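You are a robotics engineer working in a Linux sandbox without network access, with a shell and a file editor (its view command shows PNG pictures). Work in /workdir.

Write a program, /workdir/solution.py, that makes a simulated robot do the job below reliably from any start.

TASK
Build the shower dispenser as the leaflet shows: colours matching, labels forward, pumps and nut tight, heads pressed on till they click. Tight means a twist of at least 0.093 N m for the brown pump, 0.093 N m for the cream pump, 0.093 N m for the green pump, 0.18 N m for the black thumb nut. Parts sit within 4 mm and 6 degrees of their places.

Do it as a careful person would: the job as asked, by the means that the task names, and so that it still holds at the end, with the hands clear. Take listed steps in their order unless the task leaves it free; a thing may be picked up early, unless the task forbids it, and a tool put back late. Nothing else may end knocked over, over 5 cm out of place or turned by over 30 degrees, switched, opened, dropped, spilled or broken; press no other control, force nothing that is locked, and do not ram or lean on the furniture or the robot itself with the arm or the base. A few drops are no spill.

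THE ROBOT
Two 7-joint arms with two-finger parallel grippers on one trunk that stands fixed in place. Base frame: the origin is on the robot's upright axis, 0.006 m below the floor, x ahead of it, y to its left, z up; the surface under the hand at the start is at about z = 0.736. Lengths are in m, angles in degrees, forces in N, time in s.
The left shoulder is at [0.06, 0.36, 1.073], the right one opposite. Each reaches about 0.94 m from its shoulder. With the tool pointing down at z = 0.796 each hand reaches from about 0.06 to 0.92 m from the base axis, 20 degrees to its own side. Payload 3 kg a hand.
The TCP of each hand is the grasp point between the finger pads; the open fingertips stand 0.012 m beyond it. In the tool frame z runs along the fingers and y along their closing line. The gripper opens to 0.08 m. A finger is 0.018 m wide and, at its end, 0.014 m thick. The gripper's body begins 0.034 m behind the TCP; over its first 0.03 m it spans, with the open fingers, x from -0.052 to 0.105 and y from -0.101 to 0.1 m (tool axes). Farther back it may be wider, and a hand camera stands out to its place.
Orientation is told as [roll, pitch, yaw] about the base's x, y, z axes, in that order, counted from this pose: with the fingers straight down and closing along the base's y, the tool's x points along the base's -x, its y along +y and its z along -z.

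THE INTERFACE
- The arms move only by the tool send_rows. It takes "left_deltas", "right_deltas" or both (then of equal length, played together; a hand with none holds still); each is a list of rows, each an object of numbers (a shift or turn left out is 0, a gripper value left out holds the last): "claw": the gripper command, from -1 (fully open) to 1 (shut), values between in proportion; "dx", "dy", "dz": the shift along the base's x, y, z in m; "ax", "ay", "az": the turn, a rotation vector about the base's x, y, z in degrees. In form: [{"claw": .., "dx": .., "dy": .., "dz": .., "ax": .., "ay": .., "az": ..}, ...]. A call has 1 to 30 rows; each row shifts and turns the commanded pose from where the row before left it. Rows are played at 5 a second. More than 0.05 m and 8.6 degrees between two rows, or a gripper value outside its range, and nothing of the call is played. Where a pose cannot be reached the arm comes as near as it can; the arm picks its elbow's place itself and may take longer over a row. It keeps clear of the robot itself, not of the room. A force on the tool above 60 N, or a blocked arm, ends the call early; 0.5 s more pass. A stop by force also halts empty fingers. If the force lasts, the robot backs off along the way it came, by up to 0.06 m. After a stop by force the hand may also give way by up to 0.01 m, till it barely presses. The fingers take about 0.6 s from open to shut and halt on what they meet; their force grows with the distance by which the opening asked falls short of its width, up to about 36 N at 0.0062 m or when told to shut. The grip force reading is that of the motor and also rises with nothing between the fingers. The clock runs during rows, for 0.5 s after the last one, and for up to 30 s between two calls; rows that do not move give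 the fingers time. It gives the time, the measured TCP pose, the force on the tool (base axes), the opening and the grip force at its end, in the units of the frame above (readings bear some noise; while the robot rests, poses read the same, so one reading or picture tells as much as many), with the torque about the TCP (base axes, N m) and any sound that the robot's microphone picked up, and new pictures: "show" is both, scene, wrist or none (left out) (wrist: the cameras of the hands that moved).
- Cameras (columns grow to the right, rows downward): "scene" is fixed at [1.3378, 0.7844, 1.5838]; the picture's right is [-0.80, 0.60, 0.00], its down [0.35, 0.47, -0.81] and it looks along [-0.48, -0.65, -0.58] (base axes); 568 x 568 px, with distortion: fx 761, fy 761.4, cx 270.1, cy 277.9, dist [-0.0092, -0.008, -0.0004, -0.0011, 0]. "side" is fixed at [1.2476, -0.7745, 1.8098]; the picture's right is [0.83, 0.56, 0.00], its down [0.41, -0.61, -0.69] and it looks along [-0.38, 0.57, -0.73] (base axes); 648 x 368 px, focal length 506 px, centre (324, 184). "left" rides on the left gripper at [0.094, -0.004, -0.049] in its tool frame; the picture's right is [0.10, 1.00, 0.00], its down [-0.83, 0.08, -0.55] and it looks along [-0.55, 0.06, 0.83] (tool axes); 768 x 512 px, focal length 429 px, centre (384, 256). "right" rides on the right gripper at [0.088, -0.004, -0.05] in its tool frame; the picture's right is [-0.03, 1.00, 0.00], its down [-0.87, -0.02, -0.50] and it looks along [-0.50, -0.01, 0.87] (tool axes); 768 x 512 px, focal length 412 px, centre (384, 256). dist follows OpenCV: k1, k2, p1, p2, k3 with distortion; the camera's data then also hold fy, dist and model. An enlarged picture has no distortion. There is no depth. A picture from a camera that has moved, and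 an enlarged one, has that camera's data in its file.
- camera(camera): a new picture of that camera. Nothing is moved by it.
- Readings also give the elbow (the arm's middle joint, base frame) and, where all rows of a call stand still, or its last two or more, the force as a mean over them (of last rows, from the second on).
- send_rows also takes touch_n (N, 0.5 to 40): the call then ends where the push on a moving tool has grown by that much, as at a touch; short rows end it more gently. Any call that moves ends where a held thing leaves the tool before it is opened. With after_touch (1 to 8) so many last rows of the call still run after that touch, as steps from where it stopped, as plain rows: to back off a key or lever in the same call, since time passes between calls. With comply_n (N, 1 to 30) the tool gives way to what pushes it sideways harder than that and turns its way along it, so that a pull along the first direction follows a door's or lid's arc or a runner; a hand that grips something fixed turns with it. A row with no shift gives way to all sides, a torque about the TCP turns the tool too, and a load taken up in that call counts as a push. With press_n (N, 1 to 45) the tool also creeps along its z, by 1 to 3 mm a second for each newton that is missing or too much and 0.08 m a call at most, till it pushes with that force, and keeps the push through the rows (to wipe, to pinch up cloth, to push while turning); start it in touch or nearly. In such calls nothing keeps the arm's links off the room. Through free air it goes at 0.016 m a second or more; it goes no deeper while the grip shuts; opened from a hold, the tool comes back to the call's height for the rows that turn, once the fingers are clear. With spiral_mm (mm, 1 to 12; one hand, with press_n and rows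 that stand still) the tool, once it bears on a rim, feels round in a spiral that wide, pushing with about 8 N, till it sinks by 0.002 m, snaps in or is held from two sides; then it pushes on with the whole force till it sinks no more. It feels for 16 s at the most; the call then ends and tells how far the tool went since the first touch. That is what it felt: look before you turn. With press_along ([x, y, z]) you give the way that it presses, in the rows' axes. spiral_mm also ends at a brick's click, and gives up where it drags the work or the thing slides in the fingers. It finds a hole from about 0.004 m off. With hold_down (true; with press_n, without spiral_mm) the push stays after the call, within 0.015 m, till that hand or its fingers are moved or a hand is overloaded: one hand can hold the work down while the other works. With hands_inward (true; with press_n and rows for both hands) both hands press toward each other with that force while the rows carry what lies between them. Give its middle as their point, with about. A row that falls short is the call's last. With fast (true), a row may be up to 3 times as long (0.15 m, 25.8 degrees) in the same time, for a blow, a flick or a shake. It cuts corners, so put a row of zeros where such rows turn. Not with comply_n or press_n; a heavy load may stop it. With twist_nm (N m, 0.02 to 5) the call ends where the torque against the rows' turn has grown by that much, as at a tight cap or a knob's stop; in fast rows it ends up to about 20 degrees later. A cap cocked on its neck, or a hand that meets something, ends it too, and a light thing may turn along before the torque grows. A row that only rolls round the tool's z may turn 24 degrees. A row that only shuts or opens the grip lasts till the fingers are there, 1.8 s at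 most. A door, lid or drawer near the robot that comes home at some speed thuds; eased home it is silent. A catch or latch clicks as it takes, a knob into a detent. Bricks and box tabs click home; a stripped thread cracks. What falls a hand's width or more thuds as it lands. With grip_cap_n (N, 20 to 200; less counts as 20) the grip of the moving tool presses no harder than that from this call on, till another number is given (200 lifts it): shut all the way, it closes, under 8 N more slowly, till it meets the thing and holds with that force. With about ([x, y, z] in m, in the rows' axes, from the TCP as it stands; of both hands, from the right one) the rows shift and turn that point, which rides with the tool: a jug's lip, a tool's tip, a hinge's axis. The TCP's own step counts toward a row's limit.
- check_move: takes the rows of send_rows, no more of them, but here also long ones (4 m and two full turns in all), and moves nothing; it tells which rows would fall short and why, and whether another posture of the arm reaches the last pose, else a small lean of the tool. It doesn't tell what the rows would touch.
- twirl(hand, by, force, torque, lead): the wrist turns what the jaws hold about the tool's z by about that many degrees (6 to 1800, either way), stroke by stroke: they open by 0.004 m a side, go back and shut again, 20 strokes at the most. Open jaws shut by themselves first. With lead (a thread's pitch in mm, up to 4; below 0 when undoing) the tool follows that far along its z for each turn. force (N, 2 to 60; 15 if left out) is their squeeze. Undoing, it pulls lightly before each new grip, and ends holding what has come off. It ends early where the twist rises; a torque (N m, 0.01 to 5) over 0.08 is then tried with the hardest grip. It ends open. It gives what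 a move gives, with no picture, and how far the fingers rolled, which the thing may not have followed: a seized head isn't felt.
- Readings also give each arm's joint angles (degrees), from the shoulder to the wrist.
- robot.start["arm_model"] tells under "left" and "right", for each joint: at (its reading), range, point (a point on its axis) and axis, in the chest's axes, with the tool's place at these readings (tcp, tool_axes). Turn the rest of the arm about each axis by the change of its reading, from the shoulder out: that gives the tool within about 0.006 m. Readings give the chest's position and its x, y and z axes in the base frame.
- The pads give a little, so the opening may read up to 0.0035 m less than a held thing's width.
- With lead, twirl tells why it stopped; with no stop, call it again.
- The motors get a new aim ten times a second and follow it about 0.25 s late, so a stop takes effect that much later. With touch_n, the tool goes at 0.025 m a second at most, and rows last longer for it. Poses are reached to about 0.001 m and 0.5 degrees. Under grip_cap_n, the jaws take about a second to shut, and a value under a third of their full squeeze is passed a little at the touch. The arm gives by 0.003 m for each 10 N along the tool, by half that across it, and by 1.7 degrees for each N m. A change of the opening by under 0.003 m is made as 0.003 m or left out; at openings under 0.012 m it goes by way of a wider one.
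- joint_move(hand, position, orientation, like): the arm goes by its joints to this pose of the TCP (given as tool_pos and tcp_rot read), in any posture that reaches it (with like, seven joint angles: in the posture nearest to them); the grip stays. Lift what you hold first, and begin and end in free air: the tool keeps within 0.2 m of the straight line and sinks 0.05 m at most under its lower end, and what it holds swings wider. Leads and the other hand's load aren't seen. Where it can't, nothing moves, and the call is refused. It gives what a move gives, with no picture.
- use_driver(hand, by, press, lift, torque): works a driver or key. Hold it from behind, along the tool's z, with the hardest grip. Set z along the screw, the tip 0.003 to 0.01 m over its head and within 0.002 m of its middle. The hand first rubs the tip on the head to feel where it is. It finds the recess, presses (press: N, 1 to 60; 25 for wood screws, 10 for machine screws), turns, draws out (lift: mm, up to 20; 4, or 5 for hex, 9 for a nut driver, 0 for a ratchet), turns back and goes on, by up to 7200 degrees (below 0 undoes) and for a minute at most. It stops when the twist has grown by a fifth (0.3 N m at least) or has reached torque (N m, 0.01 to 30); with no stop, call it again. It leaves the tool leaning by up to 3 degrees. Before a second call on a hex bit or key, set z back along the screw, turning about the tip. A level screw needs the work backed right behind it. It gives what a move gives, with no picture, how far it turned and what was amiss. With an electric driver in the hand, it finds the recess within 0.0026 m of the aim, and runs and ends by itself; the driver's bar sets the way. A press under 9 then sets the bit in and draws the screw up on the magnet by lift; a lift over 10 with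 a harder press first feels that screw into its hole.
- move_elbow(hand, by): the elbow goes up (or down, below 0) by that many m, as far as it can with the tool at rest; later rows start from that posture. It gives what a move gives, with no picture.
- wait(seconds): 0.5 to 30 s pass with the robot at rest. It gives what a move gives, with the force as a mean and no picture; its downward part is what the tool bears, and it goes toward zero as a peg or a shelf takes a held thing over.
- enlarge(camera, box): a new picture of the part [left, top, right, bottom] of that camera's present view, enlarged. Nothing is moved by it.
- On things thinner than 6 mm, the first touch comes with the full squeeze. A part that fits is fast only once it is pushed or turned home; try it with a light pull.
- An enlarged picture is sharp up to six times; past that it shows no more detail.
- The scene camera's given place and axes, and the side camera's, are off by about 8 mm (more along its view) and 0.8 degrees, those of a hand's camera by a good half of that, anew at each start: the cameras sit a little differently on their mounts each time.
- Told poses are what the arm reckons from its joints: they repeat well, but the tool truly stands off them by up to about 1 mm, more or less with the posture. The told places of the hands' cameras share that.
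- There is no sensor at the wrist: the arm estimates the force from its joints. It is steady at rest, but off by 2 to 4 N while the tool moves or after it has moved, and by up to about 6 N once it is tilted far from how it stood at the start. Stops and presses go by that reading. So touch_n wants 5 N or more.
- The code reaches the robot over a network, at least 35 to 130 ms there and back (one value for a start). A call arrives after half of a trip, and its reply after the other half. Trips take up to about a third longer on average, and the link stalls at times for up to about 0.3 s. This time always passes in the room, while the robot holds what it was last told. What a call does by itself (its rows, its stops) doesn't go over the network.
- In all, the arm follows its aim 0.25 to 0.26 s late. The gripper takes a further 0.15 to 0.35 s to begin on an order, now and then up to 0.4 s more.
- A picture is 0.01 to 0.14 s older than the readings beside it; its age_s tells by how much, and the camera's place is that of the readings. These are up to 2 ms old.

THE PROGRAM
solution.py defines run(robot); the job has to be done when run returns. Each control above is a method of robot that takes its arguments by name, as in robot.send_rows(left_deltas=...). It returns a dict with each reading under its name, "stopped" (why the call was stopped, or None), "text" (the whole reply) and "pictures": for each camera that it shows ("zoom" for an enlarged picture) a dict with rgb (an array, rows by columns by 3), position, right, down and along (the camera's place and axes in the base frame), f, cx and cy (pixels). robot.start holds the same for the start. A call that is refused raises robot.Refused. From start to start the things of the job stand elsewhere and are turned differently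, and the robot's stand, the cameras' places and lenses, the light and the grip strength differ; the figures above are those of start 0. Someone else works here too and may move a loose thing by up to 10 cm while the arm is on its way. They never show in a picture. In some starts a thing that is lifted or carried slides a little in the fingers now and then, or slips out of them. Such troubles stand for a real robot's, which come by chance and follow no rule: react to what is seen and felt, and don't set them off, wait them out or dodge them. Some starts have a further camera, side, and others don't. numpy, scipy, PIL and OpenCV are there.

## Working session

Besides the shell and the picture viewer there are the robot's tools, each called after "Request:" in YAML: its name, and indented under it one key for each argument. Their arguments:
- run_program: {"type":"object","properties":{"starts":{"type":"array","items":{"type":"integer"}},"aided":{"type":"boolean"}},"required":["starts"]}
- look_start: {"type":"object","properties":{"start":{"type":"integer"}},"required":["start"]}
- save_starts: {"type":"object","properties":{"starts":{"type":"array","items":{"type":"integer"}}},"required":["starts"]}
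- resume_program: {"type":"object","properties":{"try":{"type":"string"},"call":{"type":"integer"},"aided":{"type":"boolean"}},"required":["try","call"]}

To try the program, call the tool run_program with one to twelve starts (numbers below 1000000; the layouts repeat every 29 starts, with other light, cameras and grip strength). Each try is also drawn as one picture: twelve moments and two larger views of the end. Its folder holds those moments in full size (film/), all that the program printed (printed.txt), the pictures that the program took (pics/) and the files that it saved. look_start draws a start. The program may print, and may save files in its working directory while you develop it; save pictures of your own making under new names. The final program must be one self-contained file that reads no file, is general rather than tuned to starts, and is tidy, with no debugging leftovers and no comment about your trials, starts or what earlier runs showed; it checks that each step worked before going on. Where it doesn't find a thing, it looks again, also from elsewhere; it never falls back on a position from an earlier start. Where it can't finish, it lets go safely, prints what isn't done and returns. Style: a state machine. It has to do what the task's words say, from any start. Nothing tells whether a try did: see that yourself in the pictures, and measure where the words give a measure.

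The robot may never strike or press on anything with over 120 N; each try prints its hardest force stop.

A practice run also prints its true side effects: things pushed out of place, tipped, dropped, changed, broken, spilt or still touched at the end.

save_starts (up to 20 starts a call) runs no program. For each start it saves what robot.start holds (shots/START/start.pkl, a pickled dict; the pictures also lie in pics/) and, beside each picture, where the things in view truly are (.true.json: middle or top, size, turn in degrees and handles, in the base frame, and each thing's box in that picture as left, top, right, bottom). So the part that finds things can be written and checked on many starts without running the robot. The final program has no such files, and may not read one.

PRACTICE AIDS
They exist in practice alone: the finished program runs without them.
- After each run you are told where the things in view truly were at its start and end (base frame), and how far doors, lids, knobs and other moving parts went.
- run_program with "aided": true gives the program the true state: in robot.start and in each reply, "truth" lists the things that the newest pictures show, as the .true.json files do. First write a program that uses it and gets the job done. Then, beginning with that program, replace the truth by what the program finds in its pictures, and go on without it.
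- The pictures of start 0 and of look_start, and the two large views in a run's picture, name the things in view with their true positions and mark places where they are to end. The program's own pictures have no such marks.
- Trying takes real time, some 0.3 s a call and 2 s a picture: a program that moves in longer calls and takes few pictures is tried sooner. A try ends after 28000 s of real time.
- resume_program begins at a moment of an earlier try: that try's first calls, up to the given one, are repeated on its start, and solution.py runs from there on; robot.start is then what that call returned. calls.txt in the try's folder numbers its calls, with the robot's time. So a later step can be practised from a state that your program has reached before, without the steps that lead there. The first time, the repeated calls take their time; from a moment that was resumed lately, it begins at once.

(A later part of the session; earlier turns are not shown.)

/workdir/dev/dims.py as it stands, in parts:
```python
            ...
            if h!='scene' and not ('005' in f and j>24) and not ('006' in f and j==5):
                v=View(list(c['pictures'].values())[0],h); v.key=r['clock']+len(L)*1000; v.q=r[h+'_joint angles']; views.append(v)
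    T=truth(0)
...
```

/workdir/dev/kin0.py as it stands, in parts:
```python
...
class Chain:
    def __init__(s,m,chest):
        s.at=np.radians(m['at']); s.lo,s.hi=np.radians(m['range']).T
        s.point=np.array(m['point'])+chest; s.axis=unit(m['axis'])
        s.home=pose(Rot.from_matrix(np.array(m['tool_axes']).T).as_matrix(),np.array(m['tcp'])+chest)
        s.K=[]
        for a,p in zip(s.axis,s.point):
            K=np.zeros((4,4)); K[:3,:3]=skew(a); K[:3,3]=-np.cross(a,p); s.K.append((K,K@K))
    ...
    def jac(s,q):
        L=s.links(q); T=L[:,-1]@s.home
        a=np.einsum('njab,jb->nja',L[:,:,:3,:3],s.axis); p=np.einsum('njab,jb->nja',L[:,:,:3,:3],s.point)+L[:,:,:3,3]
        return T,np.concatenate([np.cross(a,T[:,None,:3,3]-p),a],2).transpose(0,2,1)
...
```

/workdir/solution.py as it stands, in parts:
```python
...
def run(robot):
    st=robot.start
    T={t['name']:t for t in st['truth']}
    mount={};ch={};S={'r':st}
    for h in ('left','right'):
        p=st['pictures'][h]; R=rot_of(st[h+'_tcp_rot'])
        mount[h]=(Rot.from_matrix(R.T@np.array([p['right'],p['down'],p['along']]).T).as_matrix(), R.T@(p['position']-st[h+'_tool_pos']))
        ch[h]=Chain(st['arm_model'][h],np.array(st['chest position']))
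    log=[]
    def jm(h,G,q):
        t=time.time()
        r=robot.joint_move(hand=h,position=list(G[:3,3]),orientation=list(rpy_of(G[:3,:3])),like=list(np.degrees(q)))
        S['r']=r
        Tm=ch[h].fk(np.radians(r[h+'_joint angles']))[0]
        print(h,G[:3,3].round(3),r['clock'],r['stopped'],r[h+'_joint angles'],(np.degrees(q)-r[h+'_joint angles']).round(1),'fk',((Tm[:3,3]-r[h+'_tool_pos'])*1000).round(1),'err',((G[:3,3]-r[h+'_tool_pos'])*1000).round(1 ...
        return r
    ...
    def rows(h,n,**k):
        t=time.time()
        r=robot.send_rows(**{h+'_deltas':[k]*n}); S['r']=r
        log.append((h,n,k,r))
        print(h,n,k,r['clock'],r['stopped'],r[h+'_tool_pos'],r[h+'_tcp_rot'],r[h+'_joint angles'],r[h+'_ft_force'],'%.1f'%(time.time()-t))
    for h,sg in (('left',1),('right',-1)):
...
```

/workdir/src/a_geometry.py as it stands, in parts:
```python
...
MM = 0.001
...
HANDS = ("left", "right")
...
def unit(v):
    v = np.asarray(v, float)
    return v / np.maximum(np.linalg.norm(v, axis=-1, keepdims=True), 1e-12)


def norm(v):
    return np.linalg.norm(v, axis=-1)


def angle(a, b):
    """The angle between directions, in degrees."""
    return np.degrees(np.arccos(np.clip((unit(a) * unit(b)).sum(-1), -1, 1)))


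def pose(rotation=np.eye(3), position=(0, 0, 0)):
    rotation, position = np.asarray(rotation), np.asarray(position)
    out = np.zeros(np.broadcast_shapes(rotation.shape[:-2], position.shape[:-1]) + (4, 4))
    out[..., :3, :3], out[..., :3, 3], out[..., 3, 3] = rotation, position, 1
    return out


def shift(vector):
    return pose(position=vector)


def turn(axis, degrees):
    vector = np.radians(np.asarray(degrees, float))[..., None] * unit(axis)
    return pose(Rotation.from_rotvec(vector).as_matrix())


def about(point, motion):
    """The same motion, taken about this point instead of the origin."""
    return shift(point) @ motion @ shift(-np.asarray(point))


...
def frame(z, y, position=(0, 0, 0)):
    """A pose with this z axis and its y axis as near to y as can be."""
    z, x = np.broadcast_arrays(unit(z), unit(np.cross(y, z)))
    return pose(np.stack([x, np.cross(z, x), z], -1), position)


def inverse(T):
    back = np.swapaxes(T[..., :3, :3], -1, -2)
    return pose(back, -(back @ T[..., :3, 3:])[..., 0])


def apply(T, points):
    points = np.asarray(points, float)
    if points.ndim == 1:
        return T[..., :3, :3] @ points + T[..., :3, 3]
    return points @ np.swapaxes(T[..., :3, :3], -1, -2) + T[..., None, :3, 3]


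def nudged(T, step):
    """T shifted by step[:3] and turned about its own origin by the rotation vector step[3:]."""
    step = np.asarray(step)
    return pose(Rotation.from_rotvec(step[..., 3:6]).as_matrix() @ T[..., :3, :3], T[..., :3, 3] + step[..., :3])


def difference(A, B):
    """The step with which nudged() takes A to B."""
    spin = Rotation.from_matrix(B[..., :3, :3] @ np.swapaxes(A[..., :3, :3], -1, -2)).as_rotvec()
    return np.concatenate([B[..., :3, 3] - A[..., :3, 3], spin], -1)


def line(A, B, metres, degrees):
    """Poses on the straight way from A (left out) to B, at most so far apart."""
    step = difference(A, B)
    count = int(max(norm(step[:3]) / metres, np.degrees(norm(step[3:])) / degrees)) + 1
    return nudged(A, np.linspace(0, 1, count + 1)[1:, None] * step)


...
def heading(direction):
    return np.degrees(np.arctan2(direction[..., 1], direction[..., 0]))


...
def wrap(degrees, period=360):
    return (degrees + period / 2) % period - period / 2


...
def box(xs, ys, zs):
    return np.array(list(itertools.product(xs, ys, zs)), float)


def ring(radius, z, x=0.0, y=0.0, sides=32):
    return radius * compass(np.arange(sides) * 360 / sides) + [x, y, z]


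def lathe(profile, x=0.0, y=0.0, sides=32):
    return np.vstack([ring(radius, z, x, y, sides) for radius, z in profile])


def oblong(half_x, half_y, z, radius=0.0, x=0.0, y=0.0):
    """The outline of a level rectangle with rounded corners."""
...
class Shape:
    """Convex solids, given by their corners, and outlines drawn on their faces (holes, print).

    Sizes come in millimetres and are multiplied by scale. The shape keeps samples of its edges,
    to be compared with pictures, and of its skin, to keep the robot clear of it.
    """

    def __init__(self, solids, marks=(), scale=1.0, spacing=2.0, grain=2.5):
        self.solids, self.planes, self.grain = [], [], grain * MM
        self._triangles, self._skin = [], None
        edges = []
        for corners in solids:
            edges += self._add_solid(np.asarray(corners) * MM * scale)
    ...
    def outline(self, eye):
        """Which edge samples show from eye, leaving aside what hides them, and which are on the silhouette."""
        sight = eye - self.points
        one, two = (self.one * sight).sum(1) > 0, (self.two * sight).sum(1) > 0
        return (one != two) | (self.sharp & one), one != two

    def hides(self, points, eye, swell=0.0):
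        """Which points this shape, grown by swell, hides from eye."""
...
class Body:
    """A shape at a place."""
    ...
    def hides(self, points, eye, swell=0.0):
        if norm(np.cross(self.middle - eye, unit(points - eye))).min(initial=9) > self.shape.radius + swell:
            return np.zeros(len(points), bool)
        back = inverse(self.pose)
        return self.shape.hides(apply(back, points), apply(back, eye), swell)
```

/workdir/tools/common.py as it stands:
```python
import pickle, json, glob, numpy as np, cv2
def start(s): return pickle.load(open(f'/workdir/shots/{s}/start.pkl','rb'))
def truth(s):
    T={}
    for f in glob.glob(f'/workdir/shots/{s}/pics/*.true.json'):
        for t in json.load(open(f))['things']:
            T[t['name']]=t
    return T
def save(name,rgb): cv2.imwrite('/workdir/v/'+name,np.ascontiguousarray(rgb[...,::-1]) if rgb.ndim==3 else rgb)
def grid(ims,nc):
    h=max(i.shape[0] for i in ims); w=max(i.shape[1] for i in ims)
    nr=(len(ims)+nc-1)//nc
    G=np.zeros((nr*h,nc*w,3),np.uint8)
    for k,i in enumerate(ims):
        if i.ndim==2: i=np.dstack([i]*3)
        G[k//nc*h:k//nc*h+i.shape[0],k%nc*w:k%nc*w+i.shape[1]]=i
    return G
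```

```bash
cd /workdir && cat > src/b_models.py <<'EOF'
from a_geometry import *
# ---------------------------------------------------------------- the kit

# Proportions of the kit in millimetres. Its true size, like every place, is measured anew at each start.
# The fixture (board, holder and rack) has its origin on the board under the holder's middle,
# x along the row of pockets towards the rack, and y to the back.
BOARD_X, BOARD_Y, BOARD_DEPTH = (-347.5, 347.5), (-170.8, 110.5), 8.8
POCKETS = np.array([(x, -11.4, 6.0) for x in (-62, 0, 62)])
POCKET_RIM = 41.8
POST = np.array([0, 35.6, 104.2])
STUD_TOP = 119.7
RACK_HOLES = np.array([(238.6 + x, 49.6, 69.1) for x in (-60, 0, 60)])
BOTTLE_HALF, SHOULDER, MOUTH = 22.5, 80.1, 91.7
COLLAR_RADIUS, COLLAR, BOSS_TOP, STEM_TOP, TUBE_END = 14.86, 16.9, 25.1, 42.9, -65.8
HEAD_RADIUS, HEAD = 12.05, 18.6
NUT_RADIUS, NUT = 11.8, 15.0
PLATE_HALF, PLATE_BACK, PLATE, LIP_Y, LIP = 89.3, 60.0, 2.0, -22.2, 15.3


def rod(a, b, radius):
    a, b = np.array(a, float), np.array(b, float)
    return apply(frame(b - a, X, a), lathe([(radius, 0), (radius, norm(b - a))], sides=12))


def board_shape(scale):
    return Shape([box(BOARD_X, BOARD_Y, (-BOARD_DEPTH, 0))], scale=scale, spacing=8)


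def fixture_shape(scale):
    row, (rack_x, rack_y, rack_z) = POCKETS[1, 1], RACK_HOLES[1]
    across = (rack_y - 21.5, rack_y + 21.5)
    solids = [box(BOARD_X, BOARD_Y, (-BOARD_DEPTH, 0)),
              np.vstack([oblong(103, 51.2, z, 10.6) for z in (0, POCKETS[1, 2])]),
              box((-91.9, 91.9), (row - 26.6, row + 26.6), (POCKETS[1, 2], POCKET_RIM)),
              lathe([(6.45, POCKETS[1, 2]), (6.45, POST[2])], *POST[:2], sides=24),
              lathe([(2.6, POST[2]), (2.6, STUD_TOP - 0.8), (1.8, STUD_TOP)], *POST[:2], sides=12),
              box((rack_x - 88, rack_x + 88), across, (rack_z - 7, rack_z)),
              box((rack_x - 88, rack_x - 81), across, (0, rack_z - 7)),
              box((rack_x + 81, rack_x + 88), across, (0, rack_z - 7))]
    marks = [(oblong(23.45, 23.45, POCKET_RIM, 0, x, y), Z) for x, y, _ in POCKETS]
    marks += [(ring(7.55, z, x, y, 16), Z) for x, y, z in RACK_HOLES]
    return Shape(solids, marks, scale, spacing=4, grain=3)


def bottle_shape(scale):
    profile = [(2.3, 0), (0.7, 0.7), (0, 2.3), (0, SHOULDER - 3.6), (1.05, SHOULDER - 1.05), (3.6, SHOULDER)]
    body = np.vstack([oblong(BOTTLE_HALF - inset, BOTTLE_HALF - inset, z, 6.8 - inset) for inset, z in profile])
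    return Shape([body, lathe([(10.8, SHOULDER), (10.8, MOUTH)])], [(ring(8.27, MOUTH), Z)], scale, grain=3)


def pump_shape(scale):
    return Shape([lathe([(COLLAR_RADIUS, 0), (COLLAR_RADIUS, COLLAR - 1.2), (COLLAR_RADIUS - 1.2, COLLAR)]),
                  lathe([(6.55, COLLAR), (6.55, BOSS_TOP - 0.6), (5.95, BOSS_TOP)], sides=20),
                  lathe([(3.15, BOSS_TOP), (3.15, STEM_TOP - 0.5), (2.65, STEM_TOP)], sides=12),
                  lathe([(5.65, 0), (5.65, -14.7), (2.2, -24.2)], sides=20),
                  lathe([(1.9, -24.2), (1.9, TUBE_END)], sides=12)], scale=scale)


def head_shape(scale):
    cap = lathe([(HEAD_RADIUS - inset, HEAD - drop) for inset, drop in
                 [(0, HEAD), (0, 2.65), (0.35, 1.3), (1.3, 0.35), (2.65, 0)]])
    nozzle = [rod((0, -11, 14), (0, -33.1, 13.85), 3.15), rod((0, -32.3, 14.15), (0, -36.6, 10.2), 3.15)]
    return Shape([cap] + nozzle, scale=scale)


def nut_shape(scale):
    bore = [(ring(2.8, NUT, sides=12), Z), (ring(2.8, 0, sides=12), -Z)]
    return Shape([lathe([(NUT_RADIUS, 0), (NUT_RADIUS, NUT)])], bore, scale)


def plate_shape(scale):
    length = (-PLATE_HALF, PLATE_HALF)
    marks = []
    for z, normal in ((PLATE, Z), (0, -Z)):
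        marks += [(ring(8.55, z, x, sides=20), normal) for x in POCKETS[:, 0]]
        marks.append((ring(3.63, z, 0, POST[1] - POCKETS[1, 1], 12), normal))
    return Shape([box(length, (LIP_Y + 1, PLATE_BACK), (0, PLATE)), box(length, (LIP_Y - 1, LIP_Y + 1), (0, LIP))],
                 marks, scale, spacing=3, grain=3)


def leaflet_shape(scale):
    sheet = [(x, y, z) for x in (-195.5, 195.5) for y, z in ((-86, 2), (-83, 0), (48, 250), (51, 248.5))]
    return Shape([sheet, box((-195.5, 195.5), (-83, 92), (0, 2))], scale=scale, spacing=8, grain=5)


def basket_shape(half_x, half_y, height):
    return Shape([np.vstack([oblong(half_x, half_y, z, 15) for z in (0, height)])], spacing=8, grain=5)


PART_SHAPES = {"bottle": bottle_shape, "pump": pump_shape, "plate": plate_shape, "nut": nut_shape,
               "head": head_shape}


def gripper_shape(width):
    """The fingers, for what they hide in their own camera's pictures."""
    solids = []
    for side in (-1, 1):
        pad = box((-9, 9), (0, 14.5), (-6, 12))
        link = np.vstack([box((-9, 9), (7, 14.5), [-6]), box((-10.5, 10.5), (10, 24.5), (-23, -34))])
        solids += [(corners + [0, width / MM / 2, 0]) * [1, side, 1] for corners in (pad, link)]
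    return Shape(solids)
EOF
cat > src/c_vision.py <<'EOF'
from b_models import *
# ---------------------------------------------------------------- pictures

class View:
    """A picture with its camera. `mount` holds the correction of that camera's told place."""

    def __init__(self, picture, mount=None, blinds=()):
        self.rgb, self.f = np.ascontiguousarray(picture["rgb"]), picture["f"]
        self.centre = np.array([picture["cx"], picture["cy"]]) - 0.5
        self.size = np.array(self.rgb.shape[1::-1])
        axes = np.array([picture["right"], picture["down"], picture["along"]]).T
        self.told = pose(Rotation.from_matrix(axes).as_matrix(), picture["position"])
        self.mount, self.blinds, self.slack = mount or Body(None, np.eye(4)), list(blinds), np.zeros(6)
        self.smooth = cv2.GaussianBlur(self.rgb.astype(np.float32), (0, 0), 0.8)

    @property
    def pose(self):
        return nudged(self.told @ self.mount.pose, self.slack)

    @property
    def eye(self):
        return self.pose[:3, 3]

    def project(self, points):
        """Pixels and depths of points."""
        place = self.pose
        local = (points - place[:3, 3]) @ place[:3, :3]
        return self.centre + self.f * local[..., :2] / np.maximum(local[..., 2:], 1e-3), local[..., 2]

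    def within(self, pixels, border=4):
        return ((pixels > border) & (pixels < self.size - 1 - border)).all(-1)

    def sees(self, points, bodies=(), swell=1 * MM):
        seen, eye = self.within(self.project(points)[0]), self.eye
        for body, margin in [(b, 3 * MM) for b in self.blinds] + [(b, swell) for b in bodies]:
            seen[seen] = ~body.hides(points[seen], eye, margin)
        return seen

    def colours(self, points):
        return sample(self.smooth, self.project(points)[0])

    def edges(self, pixels, normals, reach):
        """Offsets along the normals to the likeliest edge within reach pixels, and how clear each is (0 to 1)."""
        steps = np.arange(-np.ceil(reach) - 2, np.ceil(reach) + 2.5)
        aside = np.array([-1.5, 0, 1.5])[:, None, None, None] * (normals[:, ::-1] * [1, -1])[:, None]
        strips = sample(self.smooth, pixels[:, None] + steps[:, None] * normals[:, None] + aside)
        middle = strips.mean(0)
        across = contrast(middle[:, 2:], middle[:, :-2])
        sideways = contrast(strips[0], strips[2])[:, 2:-2] / 1.5
        before, here, after = across[:, :-2], across[:, 1:-1], across[:, 2:]
        strength = here / np.sqrt(middle[:, 2:-2].mean(-1) + 15)
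        clear = ((here >= before) & (here > after) & (here > 1.7 * sideways)) * strength ** 2 / (strength ** 2 + 0.4)
        best = (clear * (1 + 0.1 * np.log1p(strength)) * np.exp(-(steps[2:-2] / reach) ** 2)).argmax(1)
        a, b, c, clear = (values[np.arange(len(best)), best] for values in (before, here, after, clear))
        return steps[best + 2] + np.clip(0.5 * (a - c) / np.minimum(a - 2 * b + c, -1e-6), -0.5, 0.5), clear


def sample(image, pixels):
    flat = np.clip(pixels, -9999, 9999).reshape(-1, 2).astype(np.float32)
    padded = np.vstack([flat, np.zeros((256 - len(flat) % 256, 2), np.float32)]).reshape(-1, 256, 2)
    values = cv2.remap(image, padded, None, cv2.INTER_LINEAR, borderMode=cv2.BORDER_REPLICATE)
    return values.reshape((-1,) + image.shape[2:])[:len(flat)].reshape(pixels.shape[:-1] + image.shape[2:])


def contrast(a, b):
    """How much two colours differ; a change of hue counts for more than a change of light."""
    change, grey = a - b, a + b + 1
    light = np.einsum("...k,...k", change, grey) ** 2 / np.einsum("...k,...k", grey, grey)
    return np.sqrt(np.maximum(light + 6 * (np.einsum("...k,...k", change, change) - light), 0) / 3)


class Trace:
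    """The edges of a body that a view should show."""

    def __init__(self, body, view, others=(), most=400):
        self.body, self.view = body, view
        shape, eye = body.shape, apply(inverse(body.pose), view.eye)
        shown, silhouette = shape.outline(eye)
        index = np.flatnonzero(shown)
        index = index[view.within(view.project(apply(body.pose, shape.points[index]))[0])]
        stride = len(index) // most + 1
        index = index[::stride]
        index = index[~shape.hides(shape.points[index], eye)]
        self.index = index[view.sees(apply(body.pose, shape.points[index]), [b for b in others if b is not body])]
        self.silhouette = silhouette[self.index]
        sight = unit(eye - shape.points[self.index])
        self.lengths = shape.lengths[self.index] * norm(np.cross(shape.tangents[self.index], sight))

    def match(self, reach, growth=1.0):
        """Seeks each edge within reach metres of where it should be."""
        body, view = self.body, self.view
        self.points = apply(body.pose, body.shape.points[self.index] * growth)
        self.pixels, depths = view.project(self.points)
        ahead = view.project(self.points + 1e-4 * body.shape.tangents[self.index] @ body.pose[:3, :3].T)[0]
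        self.normals = unit(ahead - self.pixels)[:, ::-1] * [1, -1]
        self.reach = float(np.clip(reach * view.f / np.median(depths), 1.5, 40))
        self.offsets, self.clear = view.edges(self.pixels, self.normals, self.reach)
        spread = 0.35 * self.reach
        self.weights = self.lengths * self.clear / (1 + (self.offsets / spread) ** 2) / (spread + 0.5) ** 2
        slant = ((self.pixels - view.centre) * self.normals).sum(1) / view.f
        self.slopes = np.c_[self.normals, -slant] * (view.f / depths[:, None]) @ view.pose[:3, :3].T
        return self

    def rates(self, origin):
        """Pixels of offset for each unit of a shift, and of a turn about origin."""
        return np.c_[self.slopes, np.cross(self.points - origin, self.slopes)]

    @property
    def hits(self):
        return self.clear * np.exp(-(self.offsets / (0.75 * self.reach)) ** 2)


def traces(body, views, others=(), most=400):
    return [trace for trace in (Trace(body, view, others, most) for view in views) if len(trace.index) > 5]


def agreement(body, views, others=(), reach=1.5 * MM):
    """The share of the body's edges that the views confirm."""
    matched = [trace.match(reach) for trace in traces(body, views, others)]
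    return sum(t.hits @ t.lengths for t in matched) / (sum(t.lengths.sum() for t in matched) + 5)


FREE = (0.01, 0.01, 0.01, 0.3, 0.3, 0.3)
LEVEL = (0.01, 0.01, 1e-6, 1e-6, 1e-6, 0.3)


def fit(body, views, reaches, others=(), freedom=FREE, axes=np.eye(3), stretch=None):
    """Moves a body till its edges lie on those of the views.

    reaches: how far edges are sought (mm), round by round. freedom: how far it is likely to be off, along and
    about the axes. stretch: rows that tell along which of its own axes it may also grow; gives that growth.
    """
    first, growth = body.pose, np.ones(3)
    stretch = np.zeros((0, 3)) if stretch is None else np.array(stretch, float)
    both = np.kron(np.eye(2), axes)
    prior = np.eye(6 + len(stretch)) * 400
    prior[:6, :6] = both @ np.diag(np.array(freedom) ** -2.0) @ both.T
    for reach in reaches:
        shown = traces(body, views, others)
        for _ in range(2):
            normal, pull = prior.copy(), prior[:, :6] @ difference(body.pose, first)
            for trace in shown:
                trace.match(reach * MM, growth)
                swelling = (trace.slopes @ body.pose[:3, :3] * body.shape.points[trace.index]) @ stretch.T
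                rates = np.c_[trace.rates(body.pose[:3, 3]), swelling]
                normal += rates.T @ (rates * trace.weights[:, None])
                pull += rates.T @ (trace.weights * trace.offsets)
            step = np.linalg.solve(normal, pull)
            body.pose, growth = nudged(body.pose, step), growth + step[6:] @ stretch
    return growth


# ---------------------------------------------------------------- the fixture

TABLE_HEIGHT = 0.736
SLACK = np.array([0.5 * MM] * 3 + [0.001] * 3)


def find_board(views):
    """A rough pose of the work board: the large oblong that is greener and darker than the wood round it."""
    cell = 0.008
    xs, ys = np.arange(0.1, 1.3, cell), np.arange(-1.0, 1.0, cell)
    floor = np.stack(np.meshgrid(xs, ys, [TABLE_HEIGHT], indexing="ij"), -1)[:, :, 0]
    votes, counts = np.zeros((2,) + floor.shape[:2], np.float32)
    for view in views:
        pixels = view.project(floor)[0]
        seen = view.within(pixels)
        colour = np.log(sample(cv2.blur(view.smooth, (5, 5)), pixels) + 4)
        green, light = colour[..., 1] - colour[..., 0], colour[..., 0]
        if seen.sum() > 500:
            wood = seen & (light >= np.percentile(light[seen], 60))
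            green, light = green - np.median(green[wood]), light - np.median(light[wood])
            votes += seen * np.where((green > 0.07) & (light < -0.25) & (light > -1.4), 1, -1)
            counts += seen
    votes /= np.maximum(counts, 1)
    patch = np.stack(np.meshgrid(*[np.arange(-55, 56) * cell] * 2, [0], indexing="ij"), -1)[:, :, 0]
    half = np.array([np.ptp(BOARD_X), np.ptp(BOARD_Y)]) * MM / 2
    best = (-np.inf, None)
    for yaw in range(0, 180, 2):
        outside = (np.abs(patch @ turn(Z, yaw)[:3, :2]) - half).max(-1)
        mask = (outside < 0) * 1.0 - ((outside > 0.01) & (outside < 0.06))
        score = cv2.filter2D(votes, -1, (mask / np.abs(mask).sum()).astype(np.float32), borderType=cv2.BORDER_CONSTANT)
        if score.max() > best[0]:
            best = (score.max(), shift(floor.reshape(-1, 3)[score.argmax()]) @ turn(Z, yaw))
    return best[1] if best[0] > 0.25 else None


def calibrate(fixture, views, reaches, others=()):
    """Fits the fixture's pose and size together with the places of the cameras. Gives its growth."""
    mounts = list({id(view.mount): view.mount for view in views}.values())
    growth = 1.0
    for reach in reaches:
        shown = traces(fixture, views, others, 900)
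        slack = SLACK if reach < 4 else SLACK / 100
        spreads = np.concatenate([[0.02, 0.02, 0.02, 1e-7, 1e-7, 0.1, 0.05]]
                                 + [[0.004] * 3 + [0.01] * 3] * len(mounts) + [slack] * len(shown))
        for _ in range(2):
            normal = np.diag(spreads ** -2.0)
            pull = -normal @ np.concatenate([np.zeros(7)] + [difference(np.eye(4), m.pose) for m in mounts]
                                            + [trace.view.slack for trace in shown])
            for k, trace in enumerate(shown):
                trace.match(reach * MM, growth)
                camera, origin = trace.view.pose, fixture.pose[:3, 3]
                own = -trace.rates(camera[:3, 3])
                rates = np.c_[trace.rates(origin), (trace.slopes * (trace.points - origin)).sum(1),
                              own @ np.kron(np.eye(2), camera[:3, :3]), own]
                at = np.r_[0:7, 7 + 6 * mounts.index(trace.view.mount) + np.arange(6),
                           7 + 6 * (len(mounts) + k) + np.arange(6)]
                normal[np.ix_(at, at)] += rates.T @ (rates * trace.weights[:, None])
                pull[at] += rates.T @ (trace.weights * trace.offsets)
            step = np.linalg.solve(normal, pull)
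            fixture.pose, growth = nudged(fixture.pose, step), growth * (1 + step[6])
            steps = step[7:].reshape(-1, 6)
            for mount, move in zip(mounts, steps):
                mount.pose = mount.pose @ nudged(np.eye(4), move)
            for trace, move in zip(shown, steps[len(mounts):]):
                trace.view.slack = trace.view.slack + move
    return growth


def find_fixture(rough, views):
    """The fixture, the kit's scale and how well they agree with the views; it calibrates their cameras."""
    centred = shift([0, -np.mean(BOARD_Y) * MM, 0])
    board, scale = Body(board_shape(1.0), rough @ centred), 1.0
    for reaches in ((35, 25, 18), (12, 8, 5)):
        scale *= calibrate(board, views, reaches)
        board.shape = board_shape(scale)
    shape = fixture_shape(scale)
    ways = [Body(shape, about(board.middle, turn(Z, yaw)) @ board.pose) for yaw in (0, 180)]
    fixture = max(ways, key=lambda body: agreement(body, views, reach=5 * MM))
    for reaches in ((8, 6, 4), (3, 2, 1.2)):
        scale *= calibrate(fixture, views, reaches)
        fixture.shape = fixture_shape(scale)
    return fixture, scale, agreement(fixture, views)
EOF
cat > src/e_arm.py <<'EOF'
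from d_scene import *
# ---------------------------------------------------------------- the arms

TOOL_DOWN = np.diag([-1.0, 1.0, -1.0])
WIDEST = 0.08


class Trouble(Exception):
    """A step did not work out; the state machine decides how to go on."""


def balls(radius, xs, ys, zs):
    centres = box(xs, ys, zs)
    return np.c_[centres, np.full(len(centres), radius)] * MM


# Balls (x, y, z, radius) that fill one finger, counted from its pad, and the gripper's body, in tool axes.
FINGER = np.vstack([balls(3, (-6.3, 0, 6.3), (3, 7.3, 11.7), (9.3, 3, -3)), balls(7, (-4, 4), [17.3], [-28])]
                   + [balls(4.5, (-5.5, 0, 5.5), [y], [z]) for y, z in ((12, -9), (15.5, -15), (19, -21))])
PALM = np.vstack([balls(10, (-9, 9), np.linspace(-89, 89, 15), [-44]), balls(22, [0], np.linspace(-80, 80, 11), [-60]),
                  balls(28, [0], np.linspace(-76, 76, 7), (-84, -106)), balls(9, [-44], (-9, 9), (-56, -67, -78)),
                  balls(25, [100], [0], [-68])]
                 + [balls(11, [x], [0], [z]) for x, z in ((38, -92), (53, -86), (68, -80))])
WRIST = np.vstack([balls(47, [0], [0], (-145, -170, -195, -220)), balls(25, (-15, 15), (50, 78), [-137]),
                   balls(20, (-26, 26), (-15, 15), [-128]), balls(15, [0], (-58, -82), [-124])])


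class Chain:
    """The kinematics of one arm, for many postures at once."""

    def __init__(self, model, chest):
        self.at = np.radians(model["at"])
        self.low, self.high = np.radians(model["range"]).T
        self.points, self.axes = apply(chest, model["point"]), unit(model["axis"]) @ chest[:3, :3].T
        self.tool = chest @ pose(Rotation.from_matrix(np.transpose(model["tool_axes"])).as_matrix(), model["tcp"])
        self.twists = np.zeros((7, 4, 4))
        self.twists[:, :3, :3] = np.cross(np.eye(3), self.axes[:, None])
        self.twists[:, :3, 3] = np.cross(self.points, self.axes)
        self.squares = self.twists @ self.twists
        self.rest = np.radians([0, 20, 0, 95, 0, 70, -45])
        shoulder, upper, elbow, wrist = self.points[1:5]
        forearm = self.axes[4] * np.sign(self.axes[4] @ (wrist - elbow))
        limbs = [(1, shoulder + k * (upper - shoulder), 0.075) for k in (0, 0.25, 0.5, 0.75)]
        limbs += [(3, elbow + k * self.axes[3], 0.065) for k in (-0.05, 0.05)]
        limbs += [(3, wrist - k * forearm, 0.063) for k in (0.33, 0.28, 0.23)]
        limbs += [(4, wrist + k * self.axes[5], 0.056) for k in (-0.075, -0.04, 0, 0.04, 0.075)]
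        limbs += [(4, wrist - back * forearm + side * k * self.axes[5], 0.042)
                  for back, k in ((0.18, 0.05), (0.13, 0.075), (0.07, 0.085)) for side in (-1, 1)]
        self.limb_joints, self.limb_centres, self.limb_radii = (np.array(column) for column in zip(*limbs))

    def links(self, postures):
        change = (np.atleast_2d(postures) - self.at)[..., None, None]
        links = np.eye(4) + np.sin(change) * self.twists + (1 - np.cos(change)) * self.squares
        for joint in range(1, 7):
            links[:, joint] = links[:, joint - 1] @ links[:, joint]
        return links

    def forward(self, postures):
        return self.links(postures)[:, -1] @ self.tool

    def limbs(self, postures):
        links = self.links(postures)[:, self.limb_joints]
        return (links[..., :3, :3] @ self.limb_centres[..., None])[..., 0] + links[..., :3, 3]

    def jacobian(self, postures):
        links = self.links(postures)
        tools = links[:, -1] @ self.tool
        axes = np.einsum("njab,jb->nja", links[..., :3, :3], self.axes)
        points = np.einsum("njab,jb->nja", links[..., :3, :3], self.points) + links[..., :3, 3]
        return tools, np.concatenate([np.cross(axes, tools[:, None, :3, 3] - points), axes], 2).transpose(0, 2, 1)

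    def solve(self, goals, postures, rounds=12, liking=None):
        """Postures near the given ones (drawn towards liking) for these tool poses, and which are reached."""
        postures = np.array(np.broadcast_to(postures, (len(goals), 7)))
        for k in range(rounds):
            tools, jacobian = self.jacobian(postures)
            error = difference(tools, goals)[..., None]
            drift = np.zeros_like(postures)
            if liking is not None and k < rounds - 6:
                drift = (liking - postures) * [0, 0.2, 0.4, 0.1, 0.25, 0.1, 0]
                drift += 0.8 * (np.clip(postures, self.low + 0.4, self.high - 0.4) - postures)
            elif np.abs(error).max(initial=0) < 1e-4:
                break
            back = jacobian.transpose(0, 2, 1)
            step = drift + (back @ np.linalg.solve(jacobian @ back + 4e-4 * np.eye(6),
                                                   error - jacobian @ drift[..., None]))[..., 0]
            step *= 0.5 / np.maximum(np.abs(step).max(1, keepdims=True), 0.5)
            postures = np.clip(postures + step, self.low + 0.06, self.high - 0.06)
        return postures, norm(error[..., 0]) < 1e-3

    def postures_for(self, goals, swivel=0.0):
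        """A natural posture for each tool pose, with the elbow swung out by about swivel radians."""
        seeds = np.tile(self.rest, (len(goals), 1))
        wrists = goals[:, :3, 3] - 0.2 * goals[:, :3, 2] - self.points[0]
        seeds[:, 0] = np.radians(heading(wrists)) * self.axes[0, 2] - 0.8 * swivel
        seeds[:, 2] = swivel
        tools, jacobian = self.jacobian(seeds)
        local = np.swapaxes(tools[:, :3, :3], 1, 2) @ goals[:, :3, :3]
        roll = np.arctan2(local[:, 1, 0] - local[:, 0, 1], local[:, 0, 0] + local[:, 1, 1])
        seeds[:, 6] += roll * (jacobian[:, 3:, 6] * tools[:, :3, 2]).sum(1)
        return self.solve(goals, seeds, 22, seeds)

    def strain(self, postures):
        """How awkward postures are: 0 for easy ones, above 1 near a joint's stop or a singularity."""
        postures = np.atleast_2d(postures)
        jacobian = self.jacobian(postures)[1] * np.array([1, 1, 1, 0.4, 0.4, 0.4])[:, None]
        agility = np.sqrt(np.abs(np.linalg.eigvalsh(jacobian @ jacobian.transpose(0, 2, 1))[:, 0]))
        spare = np.minimum(postures - self.low, self.high - postures).min(1)
        stretched = np.clip((0.75 - postures[:, 3]) / 0.17, 0, None)
        return (0.025 / (agility + 1e-6)) ** 2 + (0.1 / np.maximum(spare, 1e-3)) ** 2 + stretched ** 2


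class Hand:
    """One arm with its gripper and camera."""

    def __init__(self, robot, name, scene):
        start = robot.start
        self.robot, self.name, self.scene, self.other = robot, name, scene, None
        self.chain = Chain(start["arm_model"][name], pose(np.transpose(start["chest axes"]), start["chest position"]))
        self.note(start)
        self.lens = inverse(self.pose) @ View(start["pictures"][name]).told
        self.mount = Body(None, np.eye(4))
        self.load, self.hold = None, None
        self.random = np.random.default_rng(0)

    # -- calls

    def note(self, reply):
        def read(key):
            return np.array(reply[f"{self.name}_{key}"], float)

        self.pose = pose(Rotation.from_euler("xyz", read("tcp_rot"), degrees=True).as_matrix() @ TOOL_DOWN,
                         read("tool_pos"))
        self.posture, self.force = np.radians(read("joint angles")), read("ft_force")
        self.width, self.torque = float(read("gripper_width")), read("ft_torque")
        self.stopped, self.text = reply["stopped"], reply["text"]

    def rows(self, steps, claw=None, **options):
        """Plays steps (a shift and a rotation vector each) in one call."""
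        rows = [dict(zip(("dx", "dy", "dz", "ax", "ay", "az"), map(float, np.r_[s[:3], np.degrees(s[3:])])))
                for s in steps]
        if claw is not None:
            rows[0]["claw"] = float(np.clip(claw, -1, 1))
        self.note(self.robot.send_rows(**{f"{self.name}_deltas": rows}, **options))

    def slide(self, goal, pace=0.02, **options):
        """Goes straight to a pose, pace metres a row. Tells whether it went all the way."""
        step = difference(self.pose, goal)
        count = len(line(self.pose, goal, pace, 7))
        for done in range(0, count, 30):
            self.rows([step / count] * min(30, count - done), **options)
            if self.stopped:
                return False
        return True

    def jaws(self, width, **options):
        self.rows(np.zeros((2, 6)), claw=1 - 2 * width / WIDEST, **options)

    def swing_to(self, posture, goal=None):
        goal = self.chain.forward(posture)[0] if goal is None else goal
        angles = Rotation.from_matrix(goal[:3, :3] @ TOOL_DOWN).as_euler("xyz", degrees=True)
        try:
            self.note(self.robot.joint_move(hand=self.name, position=goal[:3, 3].tolist(),
                                            orientation=angles.tolist(), like=np.degrees(posture).tolist()))
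        except self.robot.Refused as refusal:
            raise Trouble(f"the {self.name} arm refused a move: {refusal}") from None
        if self.stopped:
            raise Trouble(f"the {self.name} arm was stopped: {self.stopped}")

    def picture(self, points=None):
        """A view from the hand's camera, enlarged to show these points if any are given."""
        blinds = [Body(gripper_shape(self.width), self.pose)]
        if points is None:
            return View(self.robot.camera(camera=self.name)["pictures"][self.name], self.mount, blinds)
        first = self.robot.start["pictures"][self.name]
        size = np.array(first["rgb"].shape[1::-1])
        local = apply(inverse(self.camera), points)
        pixels = np.clip(size / 2 + first["f"] * local[:, :2] / np.maximum(local[:, 2:], 0.01), 0, size)
        half = size / 2 * np.clip(((np.ptp(pixels, axis=0) + 40) / size).max(), 0.25, 1)
        middle = np.clip((pixels.min(0) + pixels.max(0)) / 2, half, size - half)
        reply = self.robot.enlarge(camera=self.name, box=np.r_[middle - half, middle + half].round().tolist())
        return View(reply["pictures"]["zoom"], self.mount, blinds)

    # -- room

    @property
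    def camera(self):
        return self.pose @ self.lens @ self.mount.pose

    def tool_room(self, tools, width, obstacles, fingers=True):
        """The gap between the gripper, at each of these poses, and the obstacles."""
        room = np.full(len(tools), Obstacles.FAR)
        pads = [(FINGER + [0, width / 2, 0, 0]) * [1, side, 1, 1] for side in (-1, 1)] if fingers else []
        for group, allowance in [(pad, 0) for pad in pads] + [(PALM, 1.5 * MM), (WRIST, 4 * MM)]:
            open_ = room > -2 * MM
            gaps = obstacles.gaps(apply(tools[open_], group[:, :3]), group[:, 3] + allowance)
            room[open_] = np.minimum(room[open_], gaps)
        return room

    def bulk(self, postures):
        """Balls that fill the whole arm at these postures: their centres and radii."""
        tool = np.vstack([WRIST[:4], balls(50, [0], (-65, 0, 65), [-80]), balls(35, [90], [0], [-72]),
                          balls(35, [0], (-35, 35), [-15])])
        centres = np.concatenate([self.chain.limbs(postures), apply(self.chain.forward(postures), tool[:, :3])], 1)
        return centres, np.r_[self.chain.limb_radii, tool[:, 3]]

    def limb_room(self, postures, obstacles):
        return obstacles.gaps(self.chain.limbs(postures)[:, 4:], self.chain.limb_radii[4:] + 8 * MM)

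    def room(self, postures, obstacles):
        """The gap that the arm and its load leave to the obstacles and to the other arm."""
        tools = self.chain.forward(postures)
        room = np.minimum(self.tool_room(tools, self.width, obstacles), self.limb_room(postures, obstacles))
        if self.load:
            skin = self.load.shape.skin
            room = np.minimum(room, obstacles.gaps(apply(tools @ self.hold, skin[::len(skin) // 150 + 1]), 0.0))
        (mine, radii), (theirs, others) = self.bulk(postures), self.other.bulk(self.other.posture)
        apart = norm(mine[:, :, None] - theirs[0]) - radii[:, None] - others
        return np.minimum(room, apart.min((1, 2)) - 0.03)

    def reach(self, tools, obstacles):
        """For each tool pose, a posture whose limbs are clear, and its cost: infinite where there is none."""
        postures, costs = np.tile(self.chain.rest, (len(tools), 1)), np.full(len(tools), np.inf)
        near = norm(tools[:, :3, 3] - 0.207 * tools[:, :3, 2] - self.chain.points[0]) < 0.81
        for swivel in (0.0, -0.9, 0.9):
            todo = np.flatnonzero(near & (costs > 0.7))
            if len(todo):
                found, reached = self.chain.postures_for(tools[todo], swivel)
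                strain, room = self.chain.strain(found), self.limb_room(found, obstacles)
                cost = strain + 0.1 * abs(swivel) + 0.05 * found[:, 4] ** 2 + 0.5 * (1 - room / Obstacles.FAR)
                better = reached & (strain < 1) & (room > 3 * MM) & (cost < costs[todo])
                postures[todo[better]], costs[todo[better]] = found[better], cost[better]
        return postures, costs

    # -- travel

    def route(self, target, obstacles):
        """Postures to swing through, in turn, to reach the target posture with nothing in the way."""
        ends = np.array([self.posture, target])
        end_room, tools = self.room(ends, obstacles), self.chain.forward(ends)

        def clear(a, b):
            way = np.linspace(a, b, int(np.abs(b - a) @ [0.8, 0.8, 0.7, 0.6, 0.3, 0.3, 0.15] / 0.025) + 2)
            from_ends = np.abs(way[:, None] - ends).max(2)
            needed = np.minimum((end_room - 2 * MM + 0.05 * from_ends).min(1), 0.9 * Obstacles.FAR)
            return all((self.room(way[k::4], obstacles) >= needed[k::4]).all() for k in (2, 0, 1, 3) if k < len(way))

        if clear(*ends):
            return [target]
        for height in tools[:, 2, 3].max() + np.array([0.0, 0.05, 0.12, 0.2, 0.3]):
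            raised = tools.copy()
            raised[:, 2, 3] = height
            first, second = self.chain.solve(raised, ends)[0]
            for stops in ([first], [second], [first, second]):
                if all(clear(a, b) for a, b in zip([ends[0]] + stops, stops + [target])):
                    return stops + [target]
        trees = [[(ends[0], [])], [(ends[1], [])]]
        for attempt in range(240):
            grown, waiting = trees[attempt % 2], trees[1 - attempt % 2]
            stop = ends[0] + self.random.random(7) * (ends[1] - ends[0]) + self.random.normal(size=7) * 0.3
            stop[1] -= 0.4 * self.random.random()
            stop = np.clip(stop, self.chain.low + 0.2, self.chain.high - 0.2)
            parent, trail = min(grown, key=lambda node: norm(node[0] - stop))
            if stop[3] > 0.6 and clear(parent, stop):
                grown.append((stop, trail + [stop]))
                partner, rest = min(waiting, key=lambda node: norm(node[0] - stop))
                if clear(stop, partner):
                    stops = trail + [stop] + rest[::-1]
                    return (stops[::-1] if attempt % 2 else stops) + [target]
        raise Trouble(f"the {self.name} arm finds no clear way")

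    def travel(self, target, goal=None):
        """Takes the arm through free air to a posture, whose tool pose is goal."""
        legs, last = [], self.posture
        for stop in self.route(target, self.scene.obstacles(without=[self.load])):
            count = int((np.abs(stop - last) / [0.8, 0.8, 0.8, 0.8, 1.0, 1.0, 2.5]).max()) + 1
            legs += list(np.linspace(last, stop, count + 1)[1:])
            last = stop
        for leg in legs[:-1]:
            self.swing_to(leg)
        self.swing_to(target, goal)

    def choose(self, tools, costs, margin=0.015):
        """The best of these tool poses to go to: its whole cost, its posture and the pose; or None."""
        obstacles = self.scene.obstacles(without=[self.load])
        keep = np.flatnonzero(np.isfinite(costs))
        keep = keep[self.tool_room(tools[keep], self.width, obstacles) > margin]
        postures, strain = self.reach(tools[keep], obstacles)
        total = costs[keep] + strain + 0.12 * np.abs(postures - self.posture).max(1, initial=0)
        for k in np.argsort(total)[:30]:
            if np.isfinite(total[k]) and self.room(postures[k], obstacles)[0] > margin / 2:
                return total[k], postures[k], tools[keep[k]]
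        return None

    def aims(self, eyes, target):
        """Tool poses that point the camera from each eye at the target, rolled in twelve ways, and their costs."""
        cameras = frame(target - np.atleast_2d(eyes), [0.6, 0.79, 0.1], eyes)[:, None] @ turn(Z, np.arange(0, 360, 30))
        tools = cameras @ inverse(self.lens @ self.mount.pose)
        lean = angle(tools[..., :3, 2], -Z)
        return tools, np.where(lean < 75, (lean / 70) ** 2, np.inf)

    def park(self):
        """Takes the arm up and to its own side, out of the other's way."""
        goal = pose(TOOL_DOWN, self.chain.points[0] * [1, 1.65, 1] + [0.33, 0, 0.12])
        if norm(self.pose[:3, 3] - goal[:3, 3]) > 0.02:
            self.travel(self.chain.postures_for(goal[None])[0][0], goal)
EOF
cat > src/d_scene.py <<'EOF'
from c_vision import *
class Obstacles:
    FAR = 0.025
    def __init__(self, points, ground):
        self.tree, self.ground = cKDTree(points, balanced_tree=False, compact_nodes=False), ground
    def gaps(self, centres, radii):
        distance = self.tree.query(centres, distance_upper_bound=np.max(radii) + self.FAR, eps=0.02)[0]
        return (np.minimum(distance, centres[..., 2] - self.ground(centres)) - radii).min(-1, initial=self.FAR)
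class Scene:
    def obstacles(self, without=()):
        return Obstacles(np.zeros((1,3)), lambda p: TABLE_HEIGHT+0.29)
EOF
cat > dev/t1.py <<'EOF'
import sys,time; sys.path[:0]=['/workdir/src','/workdir/tools']
from e_arm import *
from common import *
class R: pass
ims=[]
for s in range(40):
    st=start(s); T=truth(s); t=time.time()
    B=find_board([View(st['pictures'][k]) for k in ('scene','left','right')])
    b=T.get('dispenser work board')
    print(s,None if B is None else (B[:2,3].round(3), b and (((B[:2,3]-b['centre'][:2])*1000).round(),round(wrap(heading(B[:3,0])-b['yaw'],180)))),round(time.time()-t,1),end=' | ' if s%3<2 else '\n')
    if s in (9,23,26):
        R.start=st; v=View(st['pictures']['scene']); im=v.rgb.copy()
        for h in HANDS:
            H=Hand(R,h,Scene())
            al=np.vstack([PALM,WRIST]); C=np.vstack([H.chain.limbs(H.posture)[0],apply(H.pose,al[:,:3])]); rr=np.r_[H.chain.limb_radii,al[:,3]]
            uv,d=v.project(C)
            for p,z,r in zip(uv,d,rr): cv2.circle(im,tuple(p.round().astype(int).tolist()),int(r*v.f/z),(255,0,255),1)
        ims.append(im[:330])
save('a.png',grid(ims,3))
EOF
OPENBLAS_NUM_THREADS=1 python3 dev/t1.py | sed 's/array//g'
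```

```text
0 (([ 0.748, -0.024]), (([9., 2.]), 0)) 0.3 | 1 (([ 0.708, -0.016]), (([ 6., -2.]), 0)) 0.3 | 2 (([ 0.684, -0.008]), (([ 3., -6.]), -1)) 0.3
3 (([ 0.684, -0.072]), None) 0.3 | 4 (([0.78 , 0.032]), (([-4., -4.]), -1)) 0.3 | 5 (([0.676, 0.04 ]), (([ 6., -6.]), -2)) 0.3
6 (([ 0.724, -0.208]), None) 0.3 | 7 (([ 0.732, -0.072]), (([-7.,  2.]), -1)) 0.3 | 8 (([ 0.652, -0.048]), (([ -1., -15.]), -2)) 0.3
9 (([ 0.708, -0.16 ]), (([ 2., 10.]), -1)) 0.3 | 10 (([ 0.7  , -0.072]), (([ 4., -2.]), 0)) 0.3 | 11 (([ 0.716, -0.032]), (([-2., 13.]), -1)) 0.3
12 (([ 0.7  , -0.032]), (([0., 3.]), -1)) 0.3 | 13 (([ 0.74 , -0.088]), (([9., 3.]), -1)) 0.3 | 14 (([ 0.724, -0.024]), (([  2., -14.]), 1)) 0.3
15 (([ 0.676, -0.048]), (([-3., 14.]), -1)) 0.3 | 16 (([ 0.676, -0.232]), (([17.,  5.]), -1)) 0.3 | 17 (([ 0.7, -0.2]), (([-4.,  0.]), 0)) 0.3
18 (([0.708, 0.04 ]), (([-4., 13.]), 0)) 0.3 | 19 (([0.636, 0.056]), (([-11.,  11.]), -1)) 0.3 | 20 (([ 0.716, -0.136]), (([-3., -7.]), 1)) 0.3
21 (([ 0.708, -0.184]), (([-1., -4.]), -1)) 0.3 | 22 (([ 0.724, -0.072]), (([ 8., -7.]), 1)) 0.3 | 23 (([0.676, 0.048]), (([0., 6.]), -1)) 0.3
24 (([0.748, 0.096]), (([ 2., -1.]), 0)) 0.3 | 25 (([ 0.668, -0.024]), (([4., 4.]), 0)) 0.3 | 26 (([ 0.684, -0.344]), (([-1., -7.]), 1)) 0.3
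27 (([ 0.7  , -0.024]), (([-2., -2.]), 0)) 0.3 | 28 (([ 0.7  , -0.024]), (([4., 2.]), -2)) 0.3 | 29 (([ 0.74 , -0.032]), (([ 1., -6.]), 0)) 0.3
30 (([ 0.7  , -0.008]), (([-2.,  6.]), 0)) 0.3 | 31 (([ 0.684, -0.008]), (([ 3., -6.]), -1)) 0.3 | 32 (([ 0.684, -0.056]), (([-2.,  1.]), -1)) 0.3
33 (([0.788, 0.032]), None) 0.3 | 34 (([0.66, 0.04]), (([-10.,  -6.]), 0)) 0.3 | 35 (([ 0.724, -0.2  ]), (([0., 0.]), -1)) 0.3
36 (([ 0.74, -0.08]), (([ 1., -6.]), -1)) 0.3 | 37 (([ 0.636, -0.056]), (([-17., -23.]), -2)) 0.2 | 38 (([ 0.716, -0.168]), (([10.,  2.]), -1)) 0.3
39 (([ 0.7  , -0.072]), (([ 4., -2.]), 0)) 0.2 | 
```

View /workdir/v/a.png

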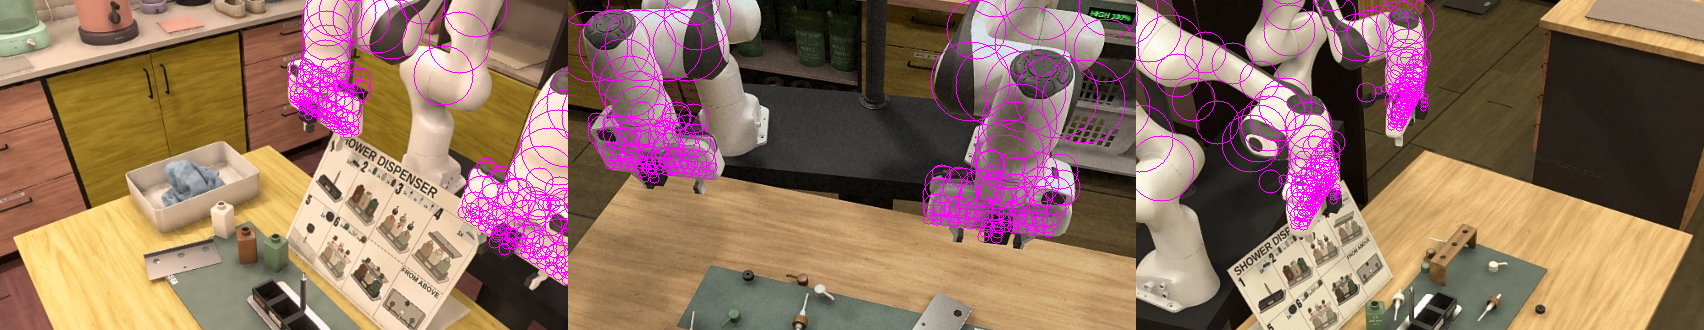

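```bash
cd /workdir && df -h . | tail -1 && python3 - <<'EOF'
s=open('src/e_arm.py').read()
s=s.replace("for k in (-0.075, -0.04, 0, 0.04, 0.075)]","for k in (-0.01, 0.035, 0.08)]")
s=s.replace("""wrist - back * forearm + side * k * self.axes[5], 0.042)
                  for back, k in ((0.18, 0.05), (0.13, 0.075), (0.07, 0.085)) for side in (-1, 1)]""","""wrist - back * forearm + k * self.axes[5], 0.045)
                  for back, k in ((0.18, 0.05), (0.13, 0.075), (0.07, 0.085))]""")
open('src/e_arm.py','w').write(s)
EOF
cat > solution.py <<'EOF'
import sys,pickle,time; sys.path[:0]=['/workdir/src']
from e_arm import *
def run(robot):
    st=robot.start; sc=Scene(); H={h:Hand(robot,h,sc) for h in HANDS}; H['left'].other=H['right']; H['right'].other=H['left']
    B=find_board([View(st['pictures'][k]) for k in ('scene','left','right')])
    if B[1,0]<0: B=B@turn(Z,180)
    for h in H.values(): h.slide(shift(Z*(1.15-h.pose[2,3]))@h.pose,0.04)
    for h in H.values(): h.park()
    log=[]; T={t['name']:t for t in st['truth']}
    for h,sg in ((H['left'],1),(H['right'],-1)):
        for u,v in ((0.36,0.17),(0.12,0.17),(0.12,-0.15),(0.36,-0.15)):
            off=box((0,0.07*sg,0.14*sg),(0,0.06,0.12),[0]); tgt=apply(B,[u*sg*0.9,0,0])
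            tools,cost=h.aims(apply(B,off+[u*sg,v,0.42]),tgt)
            cost=cost+8*norm(off)[:,None]+0.5*np.abs(tools[...,:3,0]@B[:3,0])
            c=h.choose(tools.reshape(-1,4,4),cost.ravel())
            if c is None: print('none',u,v); continue
            h.travel(c[1],c[2]); r=robot.camera(camera=h.name); T.update({t['name']:t for t in r['truth']})
            log.append((h.name,r['pictures'][h.name],h.pose,h.posture))
        h.park()
    pickle.dump((B,log,T,{k:v for k,v in st.items()}),open('survey.pkl','wb'))
EOF
```

```text
/dev/vda        252G  1.8G   80G   3% /
```

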